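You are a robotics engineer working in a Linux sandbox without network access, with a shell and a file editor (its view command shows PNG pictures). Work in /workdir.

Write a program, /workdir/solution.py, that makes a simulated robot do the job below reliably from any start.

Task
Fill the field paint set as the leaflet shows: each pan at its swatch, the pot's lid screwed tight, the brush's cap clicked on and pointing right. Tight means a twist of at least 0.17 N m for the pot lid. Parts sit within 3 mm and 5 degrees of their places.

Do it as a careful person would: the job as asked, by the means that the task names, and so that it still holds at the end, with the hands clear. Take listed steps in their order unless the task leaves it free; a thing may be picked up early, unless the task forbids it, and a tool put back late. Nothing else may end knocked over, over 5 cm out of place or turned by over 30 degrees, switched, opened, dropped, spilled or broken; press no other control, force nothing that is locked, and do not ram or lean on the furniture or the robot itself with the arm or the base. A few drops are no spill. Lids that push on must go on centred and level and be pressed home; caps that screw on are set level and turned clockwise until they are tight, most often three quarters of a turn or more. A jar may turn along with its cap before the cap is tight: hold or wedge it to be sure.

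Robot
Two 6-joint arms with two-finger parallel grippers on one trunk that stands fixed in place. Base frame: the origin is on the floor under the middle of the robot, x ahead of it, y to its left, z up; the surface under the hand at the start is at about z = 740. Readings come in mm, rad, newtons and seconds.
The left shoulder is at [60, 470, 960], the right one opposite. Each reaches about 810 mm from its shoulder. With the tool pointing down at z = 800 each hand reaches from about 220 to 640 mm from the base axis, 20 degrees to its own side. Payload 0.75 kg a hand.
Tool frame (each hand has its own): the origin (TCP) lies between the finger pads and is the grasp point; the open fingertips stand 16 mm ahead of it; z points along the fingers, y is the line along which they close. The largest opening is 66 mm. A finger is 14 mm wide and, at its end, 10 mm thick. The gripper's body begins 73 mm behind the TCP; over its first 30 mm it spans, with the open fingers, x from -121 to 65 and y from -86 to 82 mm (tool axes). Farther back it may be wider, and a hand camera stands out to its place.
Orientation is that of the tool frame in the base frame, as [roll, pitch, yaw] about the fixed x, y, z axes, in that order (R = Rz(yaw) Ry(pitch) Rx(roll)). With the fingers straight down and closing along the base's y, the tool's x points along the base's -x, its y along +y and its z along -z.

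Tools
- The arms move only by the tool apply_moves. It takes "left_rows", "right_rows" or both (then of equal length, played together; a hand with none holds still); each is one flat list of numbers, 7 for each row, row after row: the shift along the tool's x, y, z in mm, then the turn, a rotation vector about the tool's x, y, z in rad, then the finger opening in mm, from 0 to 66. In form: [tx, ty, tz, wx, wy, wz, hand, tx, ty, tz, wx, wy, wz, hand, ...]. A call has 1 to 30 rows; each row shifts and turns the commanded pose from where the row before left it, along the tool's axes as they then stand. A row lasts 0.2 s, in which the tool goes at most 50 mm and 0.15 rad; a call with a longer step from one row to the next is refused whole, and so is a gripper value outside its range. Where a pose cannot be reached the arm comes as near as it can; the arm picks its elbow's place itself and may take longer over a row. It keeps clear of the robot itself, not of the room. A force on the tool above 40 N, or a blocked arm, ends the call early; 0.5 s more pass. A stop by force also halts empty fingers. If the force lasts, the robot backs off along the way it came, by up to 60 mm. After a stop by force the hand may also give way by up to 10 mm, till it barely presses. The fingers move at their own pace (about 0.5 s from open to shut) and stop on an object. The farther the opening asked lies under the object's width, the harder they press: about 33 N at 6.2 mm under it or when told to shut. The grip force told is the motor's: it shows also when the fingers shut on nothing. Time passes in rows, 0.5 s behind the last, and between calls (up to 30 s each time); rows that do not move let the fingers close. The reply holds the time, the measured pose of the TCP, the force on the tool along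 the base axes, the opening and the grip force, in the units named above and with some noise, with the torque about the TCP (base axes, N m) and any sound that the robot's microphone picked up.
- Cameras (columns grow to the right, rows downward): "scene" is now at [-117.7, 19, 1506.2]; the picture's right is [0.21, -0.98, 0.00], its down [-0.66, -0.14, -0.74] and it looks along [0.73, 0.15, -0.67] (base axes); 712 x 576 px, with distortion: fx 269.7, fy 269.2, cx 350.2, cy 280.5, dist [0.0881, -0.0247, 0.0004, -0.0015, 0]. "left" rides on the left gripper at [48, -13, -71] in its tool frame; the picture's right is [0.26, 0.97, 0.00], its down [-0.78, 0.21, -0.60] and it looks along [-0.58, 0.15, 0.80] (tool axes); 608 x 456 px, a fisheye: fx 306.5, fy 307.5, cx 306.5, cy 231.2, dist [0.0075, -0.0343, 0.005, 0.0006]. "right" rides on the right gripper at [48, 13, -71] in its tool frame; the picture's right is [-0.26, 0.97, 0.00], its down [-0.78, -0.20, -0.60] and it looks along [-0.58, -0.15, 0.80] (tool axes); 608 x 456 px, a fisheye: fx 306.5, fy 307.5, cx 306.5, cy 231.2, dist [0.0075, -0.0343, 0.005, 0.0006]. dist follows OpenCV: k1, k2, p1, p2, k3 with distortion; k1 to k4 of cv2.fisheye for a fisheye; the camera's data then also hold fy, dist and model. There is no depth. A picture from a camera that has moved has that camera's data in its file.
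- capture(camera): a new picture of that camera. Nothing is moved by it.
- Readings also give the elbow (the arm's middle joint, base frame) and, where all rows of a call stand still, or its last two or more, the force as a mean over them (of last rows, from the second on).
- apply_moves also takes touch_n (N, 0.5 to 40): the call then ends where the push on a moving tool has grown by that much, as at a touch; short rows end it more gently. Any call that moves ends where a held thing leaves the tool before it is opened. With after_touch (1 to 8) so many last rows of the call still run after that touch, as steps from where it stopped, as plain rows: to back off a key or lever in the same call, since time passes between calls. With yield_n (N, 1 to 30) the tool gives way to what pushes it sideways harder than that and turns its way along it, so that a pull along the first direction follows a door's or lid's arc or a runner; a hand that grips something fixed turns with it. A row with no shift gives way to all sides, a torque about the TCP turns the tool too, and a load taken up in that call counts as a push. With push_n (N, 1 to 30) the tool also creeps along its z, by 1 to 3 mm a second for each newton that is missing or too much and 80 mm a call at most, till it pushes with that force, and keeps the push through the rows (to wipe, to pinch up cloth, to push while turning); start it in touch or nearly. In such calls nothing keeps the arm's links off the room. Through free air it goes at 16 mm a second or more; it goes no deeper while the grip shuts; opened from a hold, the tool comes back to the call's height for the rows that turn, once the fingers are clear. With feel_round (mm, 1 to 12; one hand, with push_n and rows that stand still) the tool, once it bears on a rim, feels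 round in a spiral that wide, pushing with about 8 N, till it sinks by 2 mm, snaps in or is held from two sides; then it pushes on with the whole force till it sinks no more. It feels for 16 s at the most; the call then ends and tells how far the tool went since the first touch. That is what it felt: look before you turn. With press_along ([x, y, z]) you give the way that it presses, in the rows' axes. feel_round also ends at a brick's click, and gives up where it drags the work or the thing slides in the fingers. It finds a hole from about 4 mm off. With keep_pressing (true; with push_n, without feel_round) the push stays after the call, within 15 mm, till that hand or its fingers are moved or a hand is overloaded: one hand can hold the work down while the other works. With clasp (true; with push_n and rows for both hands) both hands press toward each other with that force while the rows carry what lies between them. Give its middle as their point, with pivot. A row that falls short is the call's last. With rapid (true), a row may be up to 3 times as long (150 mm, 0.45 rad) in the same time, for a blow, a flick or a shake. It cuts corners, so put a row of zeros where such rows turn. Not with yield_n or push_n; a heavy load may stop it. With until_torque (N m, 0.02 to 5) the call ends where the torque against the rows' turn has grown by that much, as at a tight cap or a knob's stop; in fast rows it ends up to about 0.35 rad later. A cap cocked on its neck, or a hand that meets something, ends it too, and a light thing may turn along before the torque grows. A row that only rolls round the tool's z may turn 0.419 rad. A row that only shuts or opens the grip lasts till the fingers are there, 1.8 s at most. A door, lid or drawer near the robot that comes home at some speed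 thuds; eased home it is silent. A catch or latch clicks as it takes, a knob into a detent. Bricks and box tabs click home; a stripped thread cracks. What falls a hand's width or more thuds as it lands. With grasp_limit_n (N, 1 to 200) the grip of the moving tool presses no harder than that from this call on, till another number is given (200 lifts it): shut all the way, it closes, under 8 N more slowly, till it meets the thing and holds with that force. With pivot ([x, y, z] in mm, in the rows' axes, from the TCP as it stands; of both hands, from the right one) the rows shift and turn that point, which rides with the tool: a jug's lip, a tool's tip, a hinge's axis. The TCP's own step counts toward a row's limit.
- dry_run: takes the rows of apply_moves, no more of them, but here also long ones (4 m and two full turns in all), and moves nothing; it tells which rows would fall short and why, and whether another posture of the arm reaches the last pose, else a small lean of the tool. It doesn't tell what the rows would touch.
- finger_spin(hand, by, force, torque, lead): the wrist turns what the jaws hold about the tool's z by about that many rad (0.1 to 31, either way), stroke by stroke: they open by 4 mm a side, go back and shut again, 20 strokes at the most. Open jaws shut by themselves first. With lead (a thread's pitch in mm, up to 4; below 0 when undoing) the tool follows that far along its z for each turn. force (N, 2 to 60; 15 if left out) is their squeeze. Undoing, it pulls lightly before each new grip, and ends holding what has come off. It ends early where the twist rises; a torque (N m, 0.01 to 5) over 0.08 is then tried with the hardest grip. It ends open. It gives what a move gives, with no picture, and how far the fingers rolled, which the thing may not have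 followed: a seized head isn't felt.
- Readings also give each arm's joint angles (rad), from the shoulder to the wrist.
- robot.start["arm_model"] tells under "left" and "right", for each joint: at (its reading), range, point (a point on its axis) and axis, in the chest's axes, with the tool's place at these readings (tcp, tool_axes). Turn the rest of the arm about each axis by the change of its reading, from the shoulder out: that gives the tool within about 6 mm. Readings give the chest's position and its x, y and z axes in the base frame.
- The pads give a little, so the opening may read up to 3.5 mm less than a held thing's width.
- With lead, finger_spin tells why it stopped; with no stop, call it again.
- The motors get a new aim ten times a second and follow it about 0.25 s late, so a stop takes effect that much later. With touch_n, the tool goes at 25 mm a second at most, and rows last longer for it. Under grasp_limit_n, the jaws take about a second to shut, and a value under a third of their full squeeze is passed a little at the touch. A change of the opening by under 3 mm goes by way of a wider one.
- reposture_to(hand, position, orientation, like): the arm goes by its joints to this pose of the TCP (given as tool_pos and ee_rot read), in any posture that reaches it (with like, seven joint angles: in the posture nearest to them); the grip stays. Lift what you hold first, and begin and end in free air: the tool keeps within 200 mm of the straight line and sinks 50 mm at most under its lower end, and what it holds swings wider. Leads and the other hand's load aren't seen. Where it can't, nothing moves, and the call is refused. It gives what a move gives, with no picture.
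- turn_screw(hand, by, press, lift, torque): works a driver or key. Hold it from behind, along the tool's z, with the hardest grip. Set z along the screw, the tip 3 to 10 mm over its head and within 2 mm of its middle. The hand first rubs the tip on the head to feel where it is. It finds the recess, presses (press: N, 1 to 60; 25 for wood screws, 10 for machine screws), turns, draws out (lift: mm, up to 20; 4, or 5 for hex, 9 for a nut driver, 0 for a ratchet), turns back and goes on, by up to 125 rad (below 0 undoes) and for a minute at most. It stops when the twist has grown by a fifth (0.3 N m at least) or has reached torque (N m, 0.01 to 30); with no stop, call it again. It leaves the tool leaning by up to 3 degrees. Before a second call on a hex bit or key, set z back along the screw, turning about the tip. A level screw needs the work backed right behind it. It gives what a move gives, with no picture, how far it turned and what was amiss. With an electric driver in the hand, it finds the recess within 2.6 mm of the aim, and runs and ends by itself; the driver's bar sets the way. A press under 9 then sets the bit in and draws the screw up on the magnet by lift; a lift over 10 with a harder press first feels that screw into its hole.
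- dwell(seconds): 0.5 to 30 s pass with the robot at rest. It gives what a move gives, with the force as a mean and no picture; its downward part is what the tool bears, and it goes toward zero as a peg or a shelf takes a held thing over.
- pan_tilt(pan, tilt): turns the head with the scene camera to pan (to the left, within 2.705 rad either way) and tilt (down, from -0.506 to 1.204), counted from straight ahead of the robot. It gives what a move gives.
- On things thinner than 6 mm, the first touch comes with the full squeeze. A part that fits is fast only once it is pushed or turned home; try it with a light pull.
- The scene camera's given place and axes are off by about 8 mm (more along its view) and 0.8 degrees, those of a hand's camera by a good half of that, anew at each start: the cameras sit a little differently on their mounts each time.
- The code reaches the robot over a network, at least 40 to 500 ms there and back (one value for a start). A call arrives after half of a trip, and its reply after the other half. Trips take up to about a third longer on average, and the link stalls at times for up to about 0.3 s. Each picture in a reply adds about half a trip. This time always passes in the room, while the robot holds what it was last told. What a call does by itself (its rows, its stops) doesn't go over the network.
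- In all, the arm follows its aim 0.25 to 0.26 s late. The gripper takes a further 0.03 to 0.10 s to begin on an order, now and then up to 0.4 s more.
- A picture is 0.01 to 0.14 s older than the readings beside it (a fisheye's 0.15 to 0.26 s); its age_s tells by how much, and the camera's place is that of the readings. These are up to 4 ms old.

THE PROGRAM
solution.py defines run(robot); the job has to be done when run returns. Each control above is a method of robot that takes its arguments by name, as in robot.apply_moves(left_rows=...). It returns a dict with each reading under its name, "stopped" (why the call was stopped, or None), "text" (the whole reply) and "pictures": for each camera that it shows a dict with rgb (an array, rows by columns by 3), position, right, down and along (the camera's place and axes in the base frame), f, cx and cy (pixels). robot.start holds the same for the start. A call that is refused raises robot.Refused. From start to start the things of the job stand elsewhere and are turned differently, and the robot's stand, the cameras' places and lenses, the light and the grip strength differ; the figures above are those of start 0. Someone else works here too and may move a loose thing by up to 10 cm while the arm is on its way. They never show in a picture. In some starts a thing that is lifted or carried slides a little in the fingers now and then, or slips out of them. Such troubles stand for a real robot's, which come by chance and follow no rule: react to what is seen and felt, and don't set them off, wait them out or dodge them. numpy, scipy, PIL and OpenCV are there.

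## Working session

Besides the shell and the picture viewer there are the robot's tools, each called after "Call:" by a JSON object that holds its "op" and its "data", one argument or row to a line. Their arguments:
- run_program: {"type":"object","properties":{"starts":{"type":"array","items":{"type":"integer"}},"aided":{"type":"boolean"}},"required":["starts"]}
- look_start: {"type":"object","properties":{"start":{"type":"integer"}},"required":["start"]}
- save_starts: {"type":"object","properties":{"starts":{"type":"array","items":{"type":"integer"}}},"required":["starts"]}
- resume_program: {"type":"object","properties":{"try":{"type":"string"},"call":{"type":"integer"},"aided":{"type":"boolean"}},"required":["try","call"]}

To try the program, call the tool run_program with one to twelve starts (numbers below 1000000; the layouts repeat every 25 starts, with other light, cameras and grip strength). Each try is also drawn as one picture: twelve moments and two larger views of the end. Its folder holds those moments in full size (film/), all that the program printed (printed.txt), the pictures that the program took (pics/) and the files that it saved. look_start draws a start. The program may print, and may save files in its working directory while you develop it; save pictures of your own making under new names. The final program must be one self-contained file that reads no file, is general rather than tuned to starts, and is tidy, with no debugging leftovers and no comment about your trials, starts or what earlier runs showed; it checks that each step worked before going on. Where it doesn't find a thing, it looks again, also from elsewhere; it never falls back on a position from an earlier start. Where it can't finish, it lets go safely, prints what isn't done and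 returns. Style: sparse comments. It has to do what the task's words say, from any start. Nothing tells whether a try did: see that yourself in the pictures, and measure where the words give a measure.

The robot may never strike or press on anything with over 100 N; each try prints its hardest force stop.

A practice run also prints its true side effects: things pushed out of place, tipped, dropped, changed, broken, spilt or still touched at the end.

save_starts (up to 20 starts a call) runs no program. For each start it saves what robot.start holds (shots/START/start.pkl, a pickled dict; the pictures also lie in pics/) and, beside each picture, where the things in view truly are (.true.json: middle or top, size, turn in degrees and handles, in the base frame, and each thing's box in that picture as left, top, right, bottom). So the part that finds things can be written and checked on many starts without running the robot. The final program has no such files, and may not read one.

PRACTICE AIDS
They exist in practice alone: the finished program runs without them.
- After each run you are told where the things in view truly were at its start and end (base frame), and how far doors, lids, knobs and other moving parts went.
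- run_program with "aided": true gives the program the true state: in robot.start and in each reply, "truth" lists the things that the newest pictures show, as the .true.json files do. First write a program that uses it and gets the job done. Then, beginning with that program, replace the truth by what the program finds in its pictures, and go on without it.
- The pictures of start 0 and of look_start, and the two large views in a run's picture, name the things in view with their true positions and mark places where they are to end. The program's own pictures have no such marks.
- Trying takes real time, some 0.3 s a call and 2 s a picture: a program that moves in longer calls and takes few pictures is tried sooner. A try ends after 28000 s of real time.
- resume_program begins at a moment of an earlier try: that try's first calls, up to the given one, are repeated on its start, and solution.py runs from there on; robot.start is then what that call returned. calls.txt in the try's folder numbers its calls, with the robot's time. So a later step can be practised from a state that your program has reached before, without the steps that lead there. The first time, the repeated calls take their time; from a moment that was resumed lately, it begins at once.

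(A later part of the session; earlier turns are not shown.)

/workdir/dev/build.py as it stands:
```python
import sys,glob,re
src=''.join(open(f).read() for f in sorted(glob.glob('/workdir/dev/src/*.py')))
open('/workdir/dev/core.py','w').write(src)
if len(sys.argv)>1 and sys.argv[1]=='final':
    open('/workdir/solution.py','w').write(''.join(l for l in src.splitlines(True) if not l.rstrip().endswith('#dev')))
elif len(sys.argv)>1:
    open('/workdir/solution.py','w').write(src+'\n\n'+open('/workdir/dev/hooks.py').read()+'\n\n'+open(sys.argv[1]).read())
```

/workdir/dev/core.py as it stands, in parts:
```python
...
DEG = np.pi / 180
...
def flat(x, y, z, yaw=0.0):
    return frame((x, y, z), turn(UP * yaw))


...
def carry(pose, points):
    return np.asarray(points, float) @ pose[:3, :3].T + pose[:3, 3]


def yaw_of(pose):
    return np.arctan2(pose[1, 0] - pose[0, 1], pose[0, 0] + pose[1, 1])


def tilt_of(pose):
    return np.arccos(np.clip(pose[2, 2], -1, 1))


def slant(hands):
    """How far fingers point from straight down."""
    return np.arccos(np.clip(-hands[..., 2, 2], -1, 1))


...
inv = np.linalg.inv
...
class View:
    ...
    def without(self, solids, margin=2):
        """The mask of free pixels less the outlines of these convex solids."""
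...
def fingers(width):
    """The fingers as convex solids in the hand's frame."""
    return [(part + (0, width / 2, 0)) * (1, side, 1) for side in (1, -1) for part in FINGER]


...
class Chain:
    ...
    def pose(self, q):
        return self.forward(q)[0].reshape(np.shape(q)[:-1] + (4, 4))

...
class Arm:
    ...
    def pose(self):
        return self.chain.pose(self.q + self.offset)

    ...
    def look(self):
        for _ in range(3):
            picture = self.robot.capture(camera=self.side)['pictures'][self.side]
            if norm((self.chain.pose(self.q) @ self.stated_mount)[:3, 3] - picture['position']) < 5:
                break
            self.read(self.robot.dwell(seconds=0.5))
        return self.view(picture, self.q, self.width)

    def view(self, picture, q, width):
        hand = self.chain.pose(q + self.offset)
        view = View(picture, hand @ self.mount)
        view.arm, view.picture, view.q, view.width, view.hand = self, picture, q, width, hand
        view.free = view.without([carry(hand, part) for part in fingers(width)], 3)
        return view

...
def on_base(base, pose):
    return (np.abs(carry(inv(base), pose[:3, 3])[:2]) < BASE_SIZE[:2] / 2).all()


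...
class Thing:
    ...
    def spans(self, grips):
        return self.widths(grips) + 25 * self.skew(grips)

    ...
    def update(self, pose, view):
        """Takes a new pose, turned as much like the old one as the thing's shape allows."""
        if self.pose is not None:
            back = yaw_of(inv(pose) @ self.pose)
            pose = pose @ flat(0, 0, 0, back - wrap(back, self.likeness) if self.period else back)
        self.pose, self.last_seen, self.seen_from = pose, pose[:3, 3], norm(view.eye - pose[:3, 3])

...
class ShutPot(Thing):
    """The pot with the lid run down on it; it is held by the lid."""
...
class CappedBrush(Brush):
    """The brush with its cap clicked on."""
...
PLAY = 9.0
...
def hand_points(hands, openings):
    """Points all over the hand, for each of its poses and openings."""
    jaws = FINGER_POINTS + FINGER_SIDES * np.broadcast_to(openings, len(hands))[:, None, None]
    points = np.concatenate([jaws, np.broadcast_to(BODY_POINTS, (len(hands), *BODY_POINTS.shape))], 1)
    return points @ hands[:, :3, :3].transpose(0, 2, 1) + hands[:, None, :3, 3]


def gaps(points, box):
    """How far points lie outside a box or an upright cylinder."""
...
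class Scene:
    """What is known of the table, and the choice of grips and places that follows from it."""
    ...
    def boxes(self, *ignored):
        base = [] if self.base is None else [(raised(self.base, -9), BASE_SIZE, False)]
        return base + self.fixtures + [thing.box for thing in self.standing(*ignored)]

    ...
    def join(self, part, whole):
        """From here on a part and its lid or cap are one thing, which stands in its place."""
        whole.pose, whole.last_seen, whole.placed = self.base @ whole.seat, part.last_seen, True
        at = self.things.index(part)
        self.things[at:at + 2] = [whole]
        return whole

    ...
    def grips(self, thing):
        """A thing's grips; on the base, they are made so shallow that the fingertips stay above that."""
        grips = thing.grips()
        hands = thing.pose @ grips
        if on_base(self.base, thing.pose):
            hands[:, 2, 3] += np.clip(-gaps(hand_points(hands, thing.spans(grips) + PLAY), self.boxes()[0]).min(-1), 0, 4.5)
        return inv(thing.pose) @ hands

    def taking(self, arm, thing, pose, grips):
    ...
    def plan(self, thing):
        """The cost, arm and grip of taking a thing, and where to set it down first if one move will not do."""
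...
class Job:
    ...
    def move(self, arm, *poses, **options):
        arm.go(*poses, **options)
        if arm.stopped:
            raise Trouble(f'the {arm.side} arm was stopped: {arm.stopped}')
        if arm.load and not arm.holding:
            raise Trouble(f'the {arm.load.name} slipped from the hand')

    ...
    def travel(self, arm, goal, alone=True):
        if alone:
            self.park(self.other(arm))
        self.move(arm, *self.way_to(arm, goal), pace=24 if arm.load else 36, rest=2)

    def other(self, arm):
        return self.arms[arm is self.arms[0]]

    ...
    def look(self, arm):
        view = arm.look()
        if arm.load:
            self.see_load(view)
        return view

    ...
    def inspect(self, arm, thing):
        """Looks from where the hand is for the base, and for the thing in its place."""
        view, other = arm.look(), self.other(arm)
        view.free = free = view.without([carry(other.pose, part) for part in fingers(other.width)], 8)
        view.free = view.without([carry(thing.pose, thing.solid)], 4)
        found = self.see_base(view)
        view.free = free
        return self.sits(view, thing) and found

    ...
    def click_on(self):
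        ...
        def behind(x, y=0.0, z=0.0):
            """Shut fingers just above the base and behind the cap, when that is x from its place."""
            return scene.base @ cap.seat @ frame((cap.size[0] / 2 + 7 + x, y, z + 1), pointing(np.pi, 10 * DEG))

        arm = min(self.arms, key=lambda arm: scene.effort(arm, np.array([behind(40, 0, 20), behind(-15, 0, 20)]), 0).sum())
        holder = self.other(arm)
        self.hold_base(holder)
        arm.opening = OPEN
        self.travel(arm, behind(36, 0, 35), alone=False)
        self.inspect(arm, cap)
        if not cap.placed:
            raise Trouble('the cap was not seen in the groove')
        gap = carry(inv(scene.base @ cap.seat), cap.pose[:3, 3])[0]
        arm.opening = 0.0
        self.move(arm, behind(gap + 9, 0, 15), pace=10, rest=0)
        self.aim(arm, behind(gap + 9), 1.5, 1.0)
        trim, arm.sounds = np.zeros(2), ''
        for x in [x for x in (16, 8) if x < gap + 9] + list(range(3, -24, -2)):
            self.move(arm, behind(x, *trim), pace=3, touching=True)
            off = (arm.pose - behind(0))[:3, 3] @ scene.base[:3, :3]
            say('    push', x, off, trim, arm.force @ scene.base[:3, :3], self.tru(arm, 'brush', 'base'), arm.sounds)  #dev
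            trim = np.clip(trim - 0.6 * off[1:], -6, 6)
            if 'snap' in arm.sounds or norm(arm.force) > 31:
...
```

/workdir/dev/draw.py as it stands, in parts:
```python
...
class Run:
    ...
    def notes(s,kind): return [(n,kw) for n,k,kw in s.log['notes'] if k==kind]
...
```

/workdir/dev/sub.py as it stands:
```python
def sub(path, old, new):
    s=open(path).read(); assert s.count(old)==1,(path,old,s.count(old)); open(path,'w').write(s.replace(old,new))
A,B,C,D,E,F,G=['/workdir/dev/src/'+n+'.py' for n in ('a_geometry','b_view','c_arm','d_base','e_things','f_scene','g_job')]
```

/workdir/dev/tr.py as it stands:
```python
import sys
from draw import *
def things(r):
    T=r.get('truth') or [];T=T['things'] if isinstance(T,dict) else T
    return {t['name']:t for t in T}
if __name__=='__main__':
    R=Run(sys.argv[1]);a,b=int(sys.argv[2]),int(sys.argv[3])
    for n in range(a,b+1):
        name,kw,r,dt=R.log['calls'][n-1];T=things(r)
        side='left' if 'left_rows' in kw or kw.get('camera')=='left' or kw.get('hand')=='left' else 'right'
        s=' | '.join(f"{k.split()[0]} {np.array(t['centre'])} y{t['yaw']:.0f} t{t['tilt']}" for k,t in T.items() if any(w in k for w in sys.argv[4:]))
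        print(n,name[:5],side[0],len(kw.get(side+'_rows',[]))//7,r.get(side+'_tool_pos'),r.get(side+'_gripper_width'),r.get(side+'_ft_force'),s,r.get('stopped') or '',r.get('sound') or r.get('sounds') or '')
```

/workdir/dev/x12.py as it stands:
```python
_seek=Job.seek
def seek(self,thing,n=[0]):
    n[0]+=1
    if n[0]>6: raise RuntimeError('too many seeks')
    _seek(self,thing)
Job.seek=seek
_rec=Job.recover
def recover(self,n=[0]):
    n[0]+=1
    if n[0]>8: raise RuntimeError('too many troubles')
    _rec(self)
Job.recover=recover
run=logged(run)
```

View /workdir/dev/img/a.png

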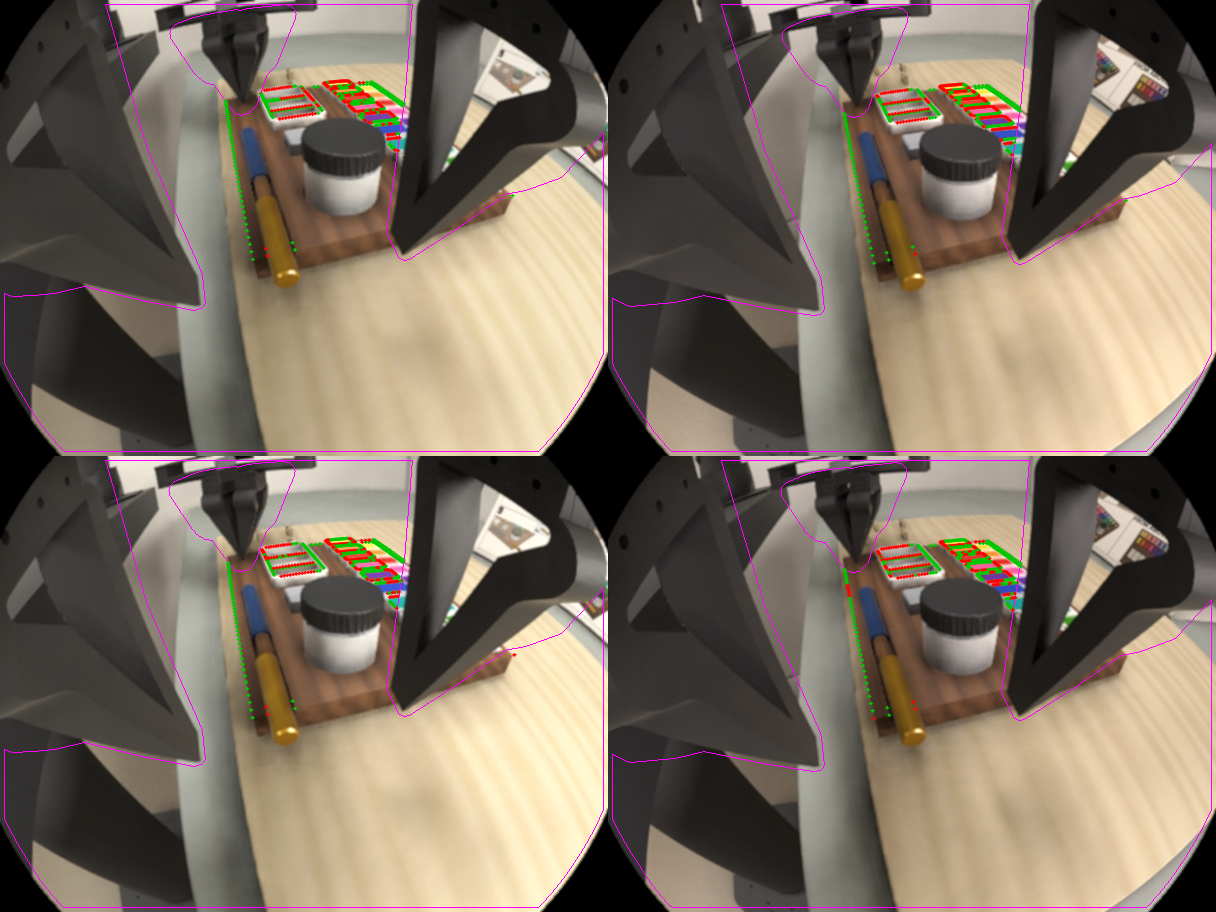

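```bash
cd /workdir/dev; export OMP_NUM_THREADS=1 OPENBLAS_NUM_THREADS=1; python3 - <<'E'
from sub import *
sub(G,'''        view, other = arm.look(), self.other(arm)
        view.free = free = view.without([carry(other.pose, part) for part in fingers(other.width)], 8)
        view.free = view.without([carry(thing.pose, thing.solid)], 4)
''','''        view = arm.look()
        view.free, free = view.without([carry(thing.pose, thing.solid)], 4), view.free
''')
sub(G,"self.travel(arm, behind(36, 0, 35), alone=False)","self.travel(arm, behind(-10, 0, 60), alone=False)")
sub(G,"self.move(arm, behind(gap + 9, 0, 15), pace=10, rest=0)","self.move(arm, behind(gap + 9, 0, 40), behind(gap + 9, 0, 15), pace=10, rest=0)")
E
python3 build.py x12.py; cat > t31.py <<'E'
from tr import *
# plan for things that lie on the base
def scene(R,n):
    st=[kw for m,kw in R.notes('scene') if m<=n][-1];arms=list(R.arms.values())
    for a in arms:
        g=[kw for m,kw in R.notes('go') if m<=n and kw['side']==a.side][-1];a.q,a.offset=g['q'],g['offset']
    s=Scene(arms);s.base,s.mat,s.fixtures=st['base'],st['mat'],st['fixtures']
    if 'lid' not in st['things']: s.pot=s.join(s.pot,ShutPot())
    if 'cap' not in st['things']: s.brush=s.join(s.brush,CappedBrush())
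    for t in s.things: t.__dict__.update(st['things'][t.name])
    return s
if __name__=='__main__':
  for nm,n,name in (('025_start16',142,'red pan'),('025_start16',145,'red pan'),('025_start16',487,'brush'),('025_start4',529,'brush')):
    s=scene(Run(nm),n);t=[t for t in s.things if t.name==name][0]
    c,a,g,rest=s.plan(t);print(nm,n,t.pose[:3,3],tilt_of(t.pose)/DEG,c,a.side,slant(g)/DEG,g[:3,3],rest is not None)
E
timeout 300 python3 t31.py
```

```text
025_start16 142 [426.85  33.01 770.79] 10.761671672620476 14.795713420180064 left 15.999999999999972 [ 0.85 -0.35  5.76] False
025_start16 145 [426.85  33.01 770.79] 10.761671672620476 15.920920885225094 left 15.999999999999972 [ 0.85 -0.35  5.76] False
025_start16 487 [326.79 -27.26 771.52] 4.144854897778765 8.645017764587992 left 8.000000000000071 [-0.   0.  -2.1] False
025_start4 529 [425.94 -85.96 770.47] 0.3948612119151816 14.102425672251586 right 0.0 [-0.01 -0.   -1.  ] False
```

```bash
cd /workdir/dev; export OMP_NUM_THREADS=1 OPENBLAS_NUM_THREADS=1; python3 - <<'E'
from sub import *
sub(F,'''        """A thing's grips; on the base, they are made so shallow that the fingertips stay above that."""
        grips = thing.grips()
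        hands = thing.pose @ grips
        if on_base(self.base, thing.pose):
            hands[:, 2, 3] += np.clip(-gaps(hand_points(hands, thing.spans(grips) + PLAY), self.boxes()[0]).min(-1), 0, 4.5)
        return inv(thing.pose) @ hands
''','''        """A thing's grips; on the base they are level, and so shallow that the fingertips stay above it."""
        grips = thing.grips()
        if not on_base(self.base, thing.pose):
            return grips
        hands = flat(*thing.pose[:3, 3], yaw_of(thing.pose)) @ grips
        hands[:, 2, 3] += np.clip(-gaps(hand_points(hands, thing.spans(grips) + PLAY), self.boxes()[0]).min(-1), 0, 3)
        return inv(thing.pose) @ hands
''')
E
python3 build.py x12.py; timeout 300 python3 t31.py; sed -i 's/n\[0\]>6/n[0]>10/; s/n\[0\]>8/n[0]>12/' x12.py; python3 build.py x12.py
```

```text
025_start16 142 [426.85  33.01 770.79] 10.761671672620476 4.451752140981973 left 13.509877680974183 [ 0.41 -0.56  2.92] False
025_start16 145 [426.85  33.01 770.79] 10.761671672620476 6.236285622230773 left 13.509877680974183 [ 0.41 -0.56  2.92] False
025_start16 487 [326.79 -27.26 771.52] 4.144854897778765 11.92710335229558 left 4.144854897778765 [ 0.22 -0.02 -2.99] False
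025_start4 529 [425.94 -85.96 770.47] 0.3948612119151816 14.104203450340739 right 0.39486121192441187 [ 0.01  0.   -0.93] False
```

Call:
{"op": "run_program", "data": {
  "starts": [101,102,105,106,107,109,110,111,112,114,115,117],
  "aided": true
}}

```text
start 101: the program ran to its end; ended at 1545 s after 662 calls; force stops 0; side effects: none; picture: runs/026_start101/film.png
truly, at the start (base frame, mm): paint set base middle [390.0, -10.0, 760.0], turned -90.0 degrees; yellow full pan middle [585.0, 16.0, 757.0], turned -81.0 degrees; orange full pan middle [520.0, -62.0, 757.0], turned -81.0 degrees; red full pan middle [587.0, 82.0, 757.0], turned -74.0 degrees; pink full pan middle [446.0, -156.0, 757.0], turned 17.0 degrees; purple full pan middle [520.0, -10.0, 757.0], turned -104.0 degrees; blue full pan middle [570.0, -158.0, 757.0], turned -40.0 degrees; teal full pan middle [520.0, 94.0, 757.0], turned -81.0 degrees; green full pan middle [585.0, -36.0, 757.0], turned -86.0 degrees; brown full pan middle [520.0, 42.0, 757.0], turned -86.0 degrees; mixing plate middle [547.0, 215.0, 758.0], turned 85.0 degrees; grey eraser middle [540.0, -267.0, 758.0], turned 165.0 degrees; water pot middle [319.0, -225.0, 771.0], turned 109.0 degrees; pocket brush middle [378.0, 149.0, 765.0], turned -90.0 degrees; pot lid middle [414.0, -255.0, 757.0], turned -45.0 degrees; brush cap middle [372.0, 214.0, 765.0], turned -90.0 degrees
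truly, at the end (base frame, mm): paint set base middle [384.0, -1.0, 760.0], turned -91.0 degrees; yellow full pan middle [420.0, 91.0, 770.0], turned -91.0 degrees; orange full pan middle [419.0, 68.0, 770.0], turned -91.0 degrees; red full pan middle [419.0, 45.0, 770.0], turned -91.0 degrees; pink full pan middle [419.0, 22.0, 770.0], turned 89.0 degrees; purple full pan middle [418.0, -1.0, 770.0], turned -91.0 degrees; blue full pan middle [418.0, -24.0, 770.0], turned 89.0 degrees; teal full pan middle [418.0, -47.0, 770.0], turned -91.0 degrees; green full pan middle [418.0, -70.0, 770.0], turned 89.0 degrees; brown full pan middle [417.0, -93.0, 770.0], turned -91.0 degrees; mixing plate middle [358.0, 58.0, 771.0], turned 89.0 degrees; grey eraser middle [357.0, -17.0, 771.0], turned -91.0 degrees; water pot middle [356.0, -76.0, 784.0], turned -22.0 degrees; pocket brush middle [314.0, -37.0, 770.0], turned 179.0 degrees; pot lid middle [356.0, -76.0, 800.0], turned 10.0 degrees; brush cap middle [313.0, -76.0, 770.0], turned 179.0 degrees
The paint set is filled.

start 102: the program ran to its end; ended at 1167 s after 515 calls; force stops 0; side effects: none; picture: runs/026_start102/film.png
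truly, at the start (base frame, mm): paint set base middle [391.0, -69.0, 760.0], turned -92.0 degrees; yellow full pan middle [607.0, -36.0, 757.0], turned 123.0 degrees; orange full pan middle [519.0, -125.0, 757.0], turned -83.0 degrees; red full pan middle [585.0, 56.0, 757.0], turned -14.0 degrees; pink full pan middle [518.0, -224.0, 757.0], turned 91.0 degrees; purple full pan middle [521.0, -73.0, 757.0], turned -106.0 degrees; blue full pan middle [610.0, -207.0, 757.0], turned 140.0 degrees; teal full pan middle [524.0, 31.0, 757.0], turned -83.0 degrees; green full pan middle [544.0, -162.0, 757.0], turned 78.0 degrees; brown full pan middle [522.0, -21.0, 757.0], turned -88.0 degrees; mixing plate middle [508.0, 234.0, 754.0], turned 131.0 degrees; grey eraser middle [539.0, -351.0, 758.0], turned 147.0 degrees; water pot middle [290.0, -306.0, 771.0], turned 116.0 degrees; pocket brush middle [384.0, 91.0, 765.0], turned -92.0 degrees; pot lid middle [435.0, -241.0, 757.0], turned 49.0 degrees; brush cap middle [381.0, 156.0, 765.0], turned -92.0 degrees
truly, at the end (base frame, mm): paint set base middle [391.0, -61.0, 760.0], turned -91.0 degrees; yellow full pan middle [426.0, 31.0, 770.0], turned 89.0 degrees; orange full pan middle [426.0, 8.0, 770.0], turned -91.0 degrees; red full pan middle [426.0, -15.0, 770.0], turned -91.0 degrees; pink full pan middle [425.0, -38.0, 770.0], turned 89.0 degrees; purple full pan middle [425.0, -61.0, 770.0], turned -90.0 degrees; blue full pan middle [425.0, -84.0, 770.0], turned -91.0 degrees; teal full pan middle [424.0, -107.0, 770.0], turned -91.0 degrees; green full pan middle [424.0, -130.0, 770.0], turned 89.0 degrees; brown full pan middle [424.0, -153.0, 770.0], turned -91.0 degrees; mixing plate middle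 [363.0, -2.0, 771.0], turned 89.0 degrees; grey eraser middle [363.0, -78.0, 771.0], turned 89.0 degrees; water pot middle [362.0, -137.0, 784.0], turned -16.0 degrees; pocket brush middle [320.0, -97.0, 770.0], turned 179.0 degrees; pot lid middle [362.0, -137.0, 800.0], turned 96.0 degrees; brush cap middle [319.0, -136.0, 770.0], turned 179.0 degrees
The paint set is filled.

start 105: the program ran to its end; ended at 1216 s after 489 calls; force stops 0; side effects: none; picture: runs/026_start105/film.png
truly, at the start (base frame, mm): paint set base middle [389.0, 57.0, 760.0], turned -91.0 degrees; yellow full pan middle [585.0, 79.0, 757.0], turned -82.0 degrees; orange full pan middle [518.0, 2.0, 757.0], turned -82.0 degrees; red full pan middle [604.0, 160.0, 757.0], turned 54.0 degrees; pink full pan middle [510.0, -98.0, 757.0], turned -174.0 degrees; purple full pan middle [519.0, 54.0, 757.0], turned -105.0 degrees; blue full pan middle [565.0, -94.0, 757.0], turned -133.0 degrees; teal full pan middle [530.0, 166.0, 757.0], turned -174.0 degrees; green full pan middle [567.0, 27.0, 757.0], turned -71.0 degrees; brown full pan middle [530.0, 99.0, 757.0], turned -59.0 degrees; mixing plate middle [471.0, 331.0, 758.0], turned 117.0 degrees; grey eraser middle [394.0, -232.0, 755.0], turned -146.0 degrees; water pot middle [337.0, -185.0, 771.0], turned 163.0 degrees; pocket brush middle [380.0, 216.0, 765.0], turned -91.0 degrees; pot lid middle [439.0, -131.0, 757.0], turned -105.0 degrees; brush cap middle [375.0, 281.0, 765.0], turned -91.0 degrees
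truly, at the end (base frame, mm): paint set base middle [388.0, 63.0, 760.0], turned -89.0 degrees; yellow full pan middle [420.0, 156.0, 770.0], turned 92.0 degrees; orange full pan middle [420.0, 133.0, 770.0], turned -89.0 degrees; red full pan middle [421.0, 110.0, 770.0], turned 91.0 degrees; pink full pan middle [422.0, 87.0, 770.0], turned 91.0 degrees; purple full pan middle [422.0, 64.0, 770.0], turned -89.0 degrees; blue full pan middle [423.0, 41.0, 770.0], turned -89.0 degrees; teal full pan middle [423.0, 18.0, 770.0], turned 91.0 degrees; green full pan middle [424.0, -4.0, 770.0], turned -89.0 degrees; brown full pan middle [424.0, -27.0, 770.0], turned -89.0 degrees; mixing plate middle [358.0, 120.0, 771.0], turned 91.0 degrees; grey eraser middle [361.0, 45.0, 771.0], turned 92.0 degrees; water pot middle [362.0, -13.0, 784.0], turned 42.0 degrees; pocket brush middle [317.0, 24.0, 770.0], turned -179.0 degrees; pot lid middle [362.0, -13.0, 800.0], turned -43.0 degrees; brush cap middle [318.0, -15.0, 770.0], turned -179.0 degrees
The paint set is filled.

start 106: the program ran to its end; ended at 1113 s after 474 calls; force stops 0; side effects: none; picture: runs/026_start106/film.png
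truly, at the start (base frame, mm): paint set base middle [376.0, -7.0, 760.0], turned -89.0 degrees; yellow full pan middle [570.0, 22.0, 757.0], turned -80.0 degrees; orange full pan middle [529.0, -134.0, 757.0], turned 148.0 degrees; red full pan middle [560.0, 77.0, 757.0], turned -46.0 degrees; pink full pan middle [519.0, -188.0, 757.0], turned -19.0 degrees; purple full pan middle [506.0, -5.0, 757.0], turned -103.0 degrees; blue full pan middle [572.0, -82.0, 757.0], turned -103.0 degrees; teal full pan middle [504.0, 131.0, 757.0], turned -51.0 degrees; green full pan middle [598.0, -35.0, 757.0], turned 56.0 degrees; brown full pan middle [505.0, 47.0, 757.0], turned -85.0 degrees; mixing plate middle [383.0, 315.0, 753.0], turned -58.0 degrees; grey eraser middle [320.0, -279.0, 758.0], turned 78.0 degrees; water pot middle [344.0, -208.0, 771.0], turned -89.0 degrees; pocket brush middle [361.0, 152.0, 765.0], turned -89.0 degrees; pot lid middle [429.0, -234.0, 757.0], turned 0.0 degrees; brush cap middle [354.0, 217.0, 765.0], turned -89.0 degrees
truly, at the end (base frame, mm): paint set base middle [383.0, 0.0, 760.0], turned -88.0 degrees; yellow full pan middle [413.0, 93.0, 770.0], turned -87.0 degrees; orange full pan middle [414.0, 70.0, 770.0], turned -87.0 degrees; red full pan middle [414.0, 47.0, 770.0], turned -88.0 degrees; pink full pan middle [415.0, 24.0, 770.0], turned 92.0 degrees; purple full pan middle [416.0, 1.0, 770.0], turned -88.0 degrees; blue full pan middle [417.0, -22.0, 770.0], turned -88.0 degrees; teal full pan middle [418.0, -45.0, 770.0], turned -88.0 degrees; green full pan middle [419.0, -68.0, 770.0], turned 92.0 degrees; brown full pan middle [421.0, -90.0, 770.0], turned -88.0 degrees; mixing plate middle [353.0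, 57.0, 771.0], turned -88.0 degrees; grey eraser middle [356.0, -19.0, 771.0], turned 92.0 degrees; water pot middle [358.0, -78.0, 784.0], turned 55.0 degrees; pocket brush middle [313.0, -41.0, 770.0], turned -178.0 degrees; pot lid middle [358.0, -78.0, 800.0], turned -30.0 degrees; brush cap middle [315.0, -80.0, 770.0], turned -178.0 degrees
The paint set is filled.

start 107: the program ran to its end; ended at 1080 s after 475 calls; force stops 0; side effects: none; picture: runs/026_start107/film.png
truly, at the start (base frame, mm): paint set base middle [371.0, -6.0, 760.0], turned -89.0 degrees; yellow full pan middle [565.0, 23.0, 757.0], turned -80.0 degrees; orange full pan middle [487.0, -87.0, 757.0], turned 173.0 degrees; red full pan middle [576.0, 82.0, 757.0], turned 168.0 degrees; pink full pan middle [516.0, -153.0, 757.0], turned 24.0 degrees; purple full pan middle [501.0, -4.0, 757.0], turned -103.0 degrees; blue full pan middle [582.0, -110.0, 757.0], turned 57.0 degrees; teal full pan middle [489.0, 94.0, 757.0], turned 148.0 degrees; green full pan middle [566.0, -29.0, 757.0], turned -85.0 degrees; brown full pan middle [500.0, 48.0, 757.0], turned -85.0 degrees; mixing plate middle [538.0, 240.0, 758.0], turned 12.0 degrees; grey eraser middle [557.0, -256.0, 758.0], turned 171.0 degrees; water pot middle [310.0, -183.0, 771.0], turned 129.0 degrees; pocket brush middle [356.0, 153.0, 765.0], turned -89.0 degrees; pot lid middle [437.0, -253.0, 757.0], turned -133.0 degrees; brush cap middle [349.0, 217.0, 765.0], turned -89.0 degrees
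truly, at the end (base frame, mm): paint set base middle [365.0, 5.0, 760.0], turned -90.0 degrees; yellow full pan middle [399.0, 96.0, 770.0], turned -90.0 degrees; orange full pan middle [399.0, 73.0, 770.0], turned -90.0 degrees; red full pan middle [399.0, 50.0, 770.0], turned 90.0 degrees; pink full pan middle [399.0, 27.0, 770.0], turned 90.0 degrees; purple full pan middle [399.0, 4.0, 770.0], turned -90.0 degrees; blue full pan middle [399.0, -19.0, 770.0], turned 90.0 degrees; teal full pan middle [400.0, -41.0, 770.0], turned 90.0 degrees; green full pan middle [399.0, -65.0, 770.0], turned 90.0 degrees; brown full pan middle [400.0, -87.0, 770.0], turned -90.0 degrees; mixing plate middle [336.0, 62.0, 771.0], turned -90.0 degrees; grey eraser middle [337.0, -13.0, 771.0], turned -90.0 degrees; water pot middle [338.0, -72.0, 784.0], turned 48.0 degrees; pocket brush middle [295.0, -33.0, 770.0], turned -180.0 degrees; pot lid middle [338.0, -72.0, 800.0], turned -33.0 degrees; brush cap middle [295.0, -73.0, 770.0], turned -180.0 degrees
The paint set is filled.

start 109: the program ran to its end; ended at 1121 s after 491 calls; force stops 0; side effects: none; picture: runs/026_start109/film.png
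truly, at the start (base frame, mm): paint set base middle [340.0, -71.0, 760.0], turned -89.0 degrees; yellow full pan middle [535.0, -41.0, 757.0], turned -80.0 degrees; orange full pan middle [471.0, -108.0, 757.0], turned 92.0 degrees; red full pan middle [534.0, 11.0, 757.0], turned -103.0 degrees; pink full pan middle [472.0, -173.0, 757.0], turned -85.0 degrees; purple full pan middle [470.0, -69.0, 757.0], turned -103.0 degrees; blue full pan middle [512.0, -216.0, 757.0], turned -172.0 degrees; teal full pan middle [468.0, 35.0, 757.0], turned -80.0 degrees; green full pan middle [536.0, -93.0, 757.0], turned -85.0 degrees; brown full pan middle [469.0, -17.0, 757.0], turned -85.0 degrees; mixing plate middle [559.0, 171.0, 758.0], turned -38.0 degrees; grey eraser middle [479.0, -311.0, 758.0], turned 14.0 degrees; water pot middle [345.0, -275.0, 771.0], turned 45.0 degrees; pocket brush middle [325.0, 88.0, 765.0], turned -89.0 degrees; pot lid middle [409.0, -270.0, 757.0], turned -89.0 degrees; brush cap middle [318.0, 153.0, 765.0], turned -89.0 degrees
truly, at the end (base frame, mm): paint set base middle [342.0, -65.0, 760.0], turned -88.0 degrees; yellow full pan middle [373.0, 28.0, 770.0], turned -88.0 degrees; orange full pan middle [373.0, 5.0, 770.0], turned 92.0 degrees; red full pan middle [374.0, -18.0, 770.0], turned -88.0 degrees; pink full pan middle [375.0, -41.0, 770.0], turned -88.0 degrees; purple full pan middle [376.0, -64.0, 770.0], turned -88.0 degrees; blue full pan middle [376.0, -87.0, 770.0], turned -88.0 degrees; teal full pan middle [377.0, -110.0, 770.0], turned -88.0 degrees; green full pan middle [378.0, -133.0, 770.0], turned -88.0 degrees; brown full pan middle [379.0, -156.0, 770.0], turned -88.0 degrees; mixing plate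 middle [311.0, -8.0, 771.0], turned -88.0 degrees; grey eraser middle [315.0, -83.0, 771.0], turned 93.0 degrees; water pot middle [317.0, -142.0, 784.0], turned -65.0 degrees; pocket brush middle [273.0, -105.0, 770.0], turned -178.0 degrees; pot lid middle [317.0, -142.0, 800.0], turned -17.0 degrees; brush cap middle [274.0, -144.0, 770.0], turned -178.0 degrees
The paint set is filled.

start 110: the program ran to its end; ended at 1145 s after 471 calls; force stops 0; side effects: none; picture: runs/026_start110/film.png
truly, at the start (base frame, mm): paint set base middle [388.0, -30.0, 760.0], turned -88.0 degrees; yellow full pan middle [582.0, 2.0, 757.0], turned -79.0 degrees; orange full pan middle [504.0, -80.0, 757.0], turned 158.0 degrees; red full pan middle [566.0, 77.0, 757.0], turned 177.0 degrees; pink full pan middle [521.0, -130.0, 757.0], turned -84.0 degrees; purple full pan middle [533.0, -31.0, 757.0], turned -78.0 degrees; blue full pan middle [572.0, -161.0, 757.0], turned 169.0 degrees; teal full pan middle [515.0, 78.0, 757.0], turned -79.0 degrees; green full pan middle [603.0, -49.0, 757.0], turned -31.0 degrees; brown full pan middle [517.0, 26.0, 757.0], turned -84.0 degrees; mixing plate middle [401.0, 261.0, 756.0], turned 36.0 degrees; grey eraser middle [533.0, -220.0, 758.0], turned -22.0 degrees; water pot middle [375.0, -265.0, 771.0], turned 104.0 degrees; pocket brush middle [372.0, 129.0, 765.0], turned -88.0 degrees; pot lid middle [448.0, -186.0, 757.0], turned -164.0 degrees; brush cap middle [364.0, 194.0, 765.0], turned -88.0 degrees
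truly, at the end (base frame, mm): paint set base middle [385.0, -23.0, 760.0], turned -89.0 degrees; yellow full pan middle [417.0, 70.0, 770.0], turned -89.0 degrees; orange full pan middle [418.0, 47.0, 770.0], turned -89.0 degrees; red full pan middle [418.0, 24.0, 770.0], turned 91.0 degrees; pink full pan middle [419.0, 1.0, 770.0], turned -89.0 degrees; purple full pan middle [419.0, -22.0, 770.0], turned -89.0 degrees; blue full pan middle [419.0, -45.0, 770.0], turned -89.0 degrees; teal full pan middle [420.0, -68.0, 770.0], turned -89.0 degrees; green full pan middle [420.0, -91.0, 770.0], turned -89.0 degrees; brown full pan middle [420.0, -114.0, 770.0], turned -89.0 degrees; mixing plate middle [355.0, 35.0, 771.0], turned -89.0 degrees; grey eraser middle [357.0, -41.0, 771.0], turned 91.0 degrees; water pot middle [359.0, -99.0, 784.0], turned -17.0 degrees; pocket brush middle [315.0, -62.0, 770.0], turned -179.0 degrees; pot lid middle [359.0, -99.0, 800.0], turned -104.0 degrees; brush cap middle [316.0, -101.0, 770.0], turned -179.0 degrees
The paint set is filled.

start 111: the program ran to its end; ended at 1269 s after 496 calls; force stops 0; side effects: none; picture: runs/026_start111/film.png
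truly, at the start (base frame, mm): paint set base middle [390.0, -10.0, 760.0], turned -90.0 degrees; yellow full pan middle [585.0, 16.0, 757.0], turned -81.0 degrees; orange full pan middle [506.0, -75.0, 757.0], turned -17.0 degrees; red full pan middle [578.0, 116.0, 757.0], turned -71.0 degrees; pink full pan middle [521.0, -165.0, 757.0], turned 31.0 degrees; purple full pan middle [526.0, -20.0, 757.0], turned -47.0 degrees; blue full pan middle [561.0, -106.0, 757.0], turned -70.0 degrees; teal full pan middle [520.0, 94.0, 757.0], turned -81.0 degrees; green full pan middle [585.0, -36.0, 757.0], turned -86.0 degrees; brown full pan middle [513.0, 31.0, 757.0], turned -152.0 degrees; mixing plate middle [335.0, 303.0, 754.0], turned 129.0 degrees; grey eraser middle [302.0, -229.0, 758.0], turned -84.0 degrees; water pot middle [371.0, -194.0, 771.0], turned -93.0 degrees; pocket brush middle [378.0, 149.0, 765.0], turned -90.0 degrees; pot lid middle [434.0, -257.0, 757.0], turned -158.0 degrees; brush cap middle [372.0, 214.0, 765.0], turned -90.0 degrees
truly, at the end (base frame, mm): paint set base middle [385.0, -6.0, 760.0], turned -90.0 degrees; yellow full pan middle [418.0, 87.0, 770.0], turned -90.0 degrees; orange full pan middle [418.0, 64.0, 770.0], turned 90.0 degrees; red full pan middle [419.0, 41.0, 770.0], turned -90.0 degrees; pink full pan middle [419.0, 18.0, 770.0], turned 90.0 degrees; purple full pan middle [419.0, -5.0, 770.0], turned -89.0 degrees; blue full pan middle [419.0, -28.0, 770.0], turned -89.0 degrees; teal full pan middle [419.0, -51.0, 770.0], turned -90.0 degrees; green full pan middle [419.0, -74.0, 770.0], turned 90.0 degrees; brown full pan middle [419.0, -97.0, 770.0], turned -89.0 degrees; mixing plate middle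 [356.0, 53.0, 771.0], turned 90.0 degrees; grey eraser middle [357.0, -23.0, 771.0], turned -90.0 degrees; water pot middle [358.0, -82.0, 784.0], turned 146.0 degrees; pocket brush middle [314.0, -44.0, 770.0], turned -179.0 degrees; pot lid middle [358.0, -82.0, 800.0], turned -98.0 degrees; brush cap middle [314.0, -83.0, 770.0], turned -179.0 degrees
The paint set is filled.

start 112: the program ran to its end; ended at 1135 s after 494 calls; force stops 0; side effects: none; picture: runs/026_start112/film.png
truly, at the start (base frame, mm): paint set base middle [340.0, -60.0, 760.0], turned -90.0 degrees; yellow full pan middle [535.0, -34.0, 757.0], turned -81.0 degrees; orange full pan middle [470.0, -112.0, 757.0], turned -81.0 degrees; red full pan middle [535.0, 18.0, 757.0], turned -104.0 degrees; pink full pan middle [515.0, -195.0, 757.0], turned 83.0 degrees; purple full pan middle [470.0, -60.0, 757.0], turned -104.0 degrees; blue full pan middle [535.0, -138.0, 757.0], turned -104.0 degrees; teal full pan middle [470.0, 44.0, 757.0], turned -81.0 degrees; green full pan middle [535.0, -86.0, 757.0], turned -86.0 degrees; brown full pan middle [470.0, -8.0, 757.0], turned -86.0 degrees; mixing plate middle [557.0, 131.0, 758.0], turned -83.0 degrees; grey eraser middle [464.0, -181.0, 758.0], turned 148.0 degrees; water pot middle [241.0, -249.0, 771.0], turned 14.0 degrees; pocket brush middle [328.0, 99.0, 765.0], turned -90.0 degrees; pot lid middle [443.0, -302.0, 757.0], turned -49.0 degrees; brush cap middle [322.0, 164.0, 765.0], turned -90.0 degrees
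truly, at the end (base frame, mm): paint set base middle [341.0, -51.0, 760.0], turned -88.0 degrees; yellow full pan middle [371.0, 42.0, 770.0], turned -88.0 degrees; orange full pan middle [372.0, 19.0, 770.0], turned -88.0 degrees; red full pan middle [373.0, -3.0, 770.0], turned 92.0 degrees; pink full pan middle [374.0, -27.0, 770.0], turned 92.0 degrees; purple full pan middle [374.0, -49.0, 770.0], turned -88.0 degrees; blue full pan middle [376.0, -73.0, 770.0], turned -88.0 degrees; teal full pan middle [376.0, -95.0, 770.0], turned -88.0 degrees; green full pan middle [378.0, -119.0, 770.0], turned -88.0 degrees; brown full pan middle [378.0, -141.0, 770.0], turned -88.0 degrees; mixing plate middle [310.0, 7.0, 771.0], turned -88.0 degrees; grey eraser middle [314.0, -69.0, 771.0], turned 92.0 degrees; water pot middle [316.0, -128.0, 784.0], turned -126.0 degrees; pocket brush middle [272.0, -91.0, 770.0], turned -178.0 degrees; pot lid middle [316.0, -128.0, 800.0], turned -9.0 degrees; brush cap middle [273.0, -130.0, 770.0], turned -178.0 degrees
The paint set is filled.

start 114: the program ran to its end; ended at 1231 s after 492 calls; force stops 0; side effects: none; picture: runs/026_start114/film.png
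truly, at the start (base frame, mm): paint set base middle [381.0, -5.0, 760.0], turned -92.0 degrees; yellow full pan middle [573.0, 59.0, 757.0], turned -36.0 degrees; orange full pan middle [494.0, -108.0, 757.0], turned -142.0 degrees; red full pan middle [577.0, 123.0, 757.0], turned -169.0 degrees; pink full pan middle [547.0, -167.0, 757.0], turned 158.0 degrees; purple full pan middle [511.0, -10.0, 757.0], turned -106.0 degrees; blue full pan middle [569.0, -109.0, 757.0], turned 112.0 degrees; teal full pan middle [515.0, 94.0, 757.0], turned -83.0 degrees; green full pan middle [574.0, 17.0, 757.0], turned 80.0 degrees; brown full pan middle [513.0, 42.0, 757.0], turned -88.0 degrees; mixing plate middle [505.0, 265.0, 758.0], turned 163.0 degrees; grey eraser middle [523.0, -225.0, 758.0], turned -77.0 degrees; water pot middle [311.0, -223.0, 771.0], turned -2.0 degrees; pocket brush middle [375.0, 155.0, 765.0], turned -92.0 degrees; pot lid middle [406.0, -248.0, 757.0], turned 13.0 degrees; brush cap middle [372.0, 220.0, 765.0], turned -92.0 degrees
truly, at the end (base frame, mm): paint set base middle [370.0, 11.0, 760.0], turned -91.0 degrees; yellow full pan middle [407.0, 102.0, 770.0], turned 89.0 degrees; orange full pan middle [406.0, 79.0, 770.0], turned -91.0 degrees; red full pan middle [406.0, 56.0, 770.0], turned -92.0 degrees; pink full pan middle [405.0, 33.0, 770.0], turned -92.0 degrees; purple full pan middle [404.0, 10.0, 770.0], turned -91.0 degrees; blue full pan middle [404.0, -13.0, 770.0], turned -91.0 degrees; teal full pan middle [403.0, -36.0, 770.0], turned -91.0 degrees; green full pan middle [403.0, -59.0, 770.0], turned -92.0 degrees; brown full pan middle [402.0, -82.0, 770.0], turned -91.0 degrees; mixing plate middle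 [343.0, 70.0, 771.0], turned 89.0 degrees; grey eraser middle [342.0, -5.0, 771.0], turned -92.0 degrees; water pot middle [341.0, -64.0, 784.0], turned 163.0 degrees; pocket brush middle [299.0, -25.0, 770.0], turned 179.0 degrees; pot lid middle [341.0, -64.0, 800.0], turned -1.0 degrees; brush cap middle [298.0, -64.0, 770.0], turned 179.0 degrees
The paint set is filled.

start 115: the program ran to its end; ended at 1063 s after 445 calls; force stops 0; side effects: none; picture: runs/026_start115/film.png
truly, at the start (base frame, mm): paint set base middle [391.0, -34.0, 760.0], turned -94.0 degrees; yellow full pan middle [605.0, -40.0, 757.0], turned -159.0 degrees; orange full pan middle [516.0, -95.0, 757.0], turned -85.0 degrees; red full pan middle [591.0, 30.0, 757.0], turned -108.0 degrees; pink full pan middle [513.0, -147.0, 757.0], turned -90.0 degrees; purple full pan middle [533.0, -42.0, 757.0], turned -149.0 degrees; blue full pan middle [554.0, -186.0, 757.0], turned 153.0 degrees; teal full pan middle [528.0, 61.0, 757.0], turned -85.0 degrees; green full pan middle [564.0, -131.0, 757.0], turned 106.0 degrees; brown full pan middle [524.0, 9.0, 757.0], turned -90.0 degrees; mixing plate middle [562.0, 228.0, 758.0], turned 90.0 degrees; grey eraser middle [438.0, -334.0, 752.0], turned 100.0 degrees; water pot middle [394.0, -191.0, 771.0], turned -168.0 degrees; pocket brush middle [390.0, 126.0, 765.0], turned -94.0 degrees; pot lid middle [473.0, -200.0, 757.0], turned 82.0 degrees; brush cap middle [389.0, 191.0, 765.0], turned -94.0 degrees
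truly, at the end (base frame, mm): paint set base middle [393.0, -26.0, 760.0], turned -92.0 degrees; yellow full pan middle [431.0, 65.0, 770.0], turned -92.0 degrees; orange full pan middle [430.0, 42.0, 770.0], turned -92.0 degrees; red full pan middle [429.0, 19.0, 770.0], turned 88.0 degrees; pink full pan middle [428.0, -4.0, 770.0], turned -92.0 degrees; purple full pan middle [427.0, -27.0, 770.0], turned -92.0 degrees; blue full pan middle [426.0, -50.0, 770.0], turned -92.0 degrees; teal full pan middle [425.0, -73.0, 770.0], turned -92.0 degrees; green full pan middle [424.0, -96.0, 770.0], turned 88.0 degrees; brown full pan middle [424.0, -119.0, 770.0], turned -92.0 degrees; mixing plate middle [367.0, 33.0, 771.0], turned 88.0 degrees; grey eraser middle [364.0, -42.0, 771.0], turned 87.0 degrees; water pot middle [363.0, -102.0, 784.0], turned 94.0 degrees; pocket brush middle [321.0, -61.0, 770.0], turned 178.0 degrees; pot lid middle [363.0, -102.0, 800.0], turned 158.0 degrees; brush cap middle [320.0, -100.0, 770.0], turned 178.0 degrees
The paint set is filled.

start 117: the program ran to its end; ended at 1310 s after 583 calls; force stops 0; side effects: none; picture: runs/026_start117/film.png
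truly, at the start (base frame, mm): paint set base middle [387.0, -15.0, 760.0], turned -89.0 degrees; yellow full pan middle [582.0, 14.0, 757.0], turned -80.0 degrees; orange full pan middle [518.0, -65.0, 757.0], turned -80.0 degrees; red full pan middle [608.0, 93.0, 757.0], turned -96.0 degrees; pink full pan middle [539.0, -114.0, 757.0], turned 31.0 degrees; purple full pan middle [517.0, -13.0, 757.0], turned -103.0 degrees; blue full pan middle [558.0, -162.0, 757.0], turned -38.0 degrees; teal full pan middle [515.0, 91.0, 757.0], turned -80.0 degrees; green full pan middle [586.0, -77.0, 757.0], turned -115.0 degrees; brown full pan middle [516.0, 39.0, 757.0], turned -85.0 degrees; mixing plate middle [584.0, 262.0, 758.0], turned 66.0 degrees; grey eraser middle [377.0, -216.0, 758.0], turned -161.0 degrees; water pot middle [305.0, -197.0, 771.0], turned -159.0 degrees; pocket brush middle [372.0, 144.0, 765.0], turned -89.0 degrees; pot lid middle [442.0, -261.0, 757.0], turned -159.0 degrees; brush cap middle [365.0, 209.0, 765.0], turned -89.0 degrees
truly, at the end (base frame, mm): paint set base middle [387.0, -5.0, 760.0], turned -87.0 degrees; yellow full pan middle [417.0, 88.0, 770.0], turned -87.0 degrees; orange full pan middle [418.0, 65.0, 770.0], turned -87.0 degrees; red full pan middle [419.0, 42.0, 770.0], turned 93.0 degrees; pink full pan middle [420.0, 19.0, 770.0], turned 93.0 degrees; purple full pan middle [421.0, -4.0, 770.0], turned -87.0 degrees; blue full pan middle [422.0, -26.0, 770.0], turned 93.0 degrees; teal full pan middle [424.0, -49.0, 770.0], turned -87.0 degrees; green full pan middle [425.0, -73.0, 770.0], turned -87.0 degrees; brown full pan middle [426.0, -95.0, 770.0], turned -87.0 degrees; mixing plate middle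 [357.0, 51.0, 771.0], turned -87.0 degrees; grey eraser middle [360.0, -24.0, 771.0], turned -87.0 degrees; water pot middle [363.0, -83.0, 784.0], turned 71.0 degrees; pocket brush middle [319.0, -46.0, 770.0], turned -177.0 degrees; pot lid middle [363.0, -83.0, 800.0], turned -112.0 degrees; brush cap middle [321.0, -86.0, 770.0], turned -177.0 degrees
The paint set is filled.
```

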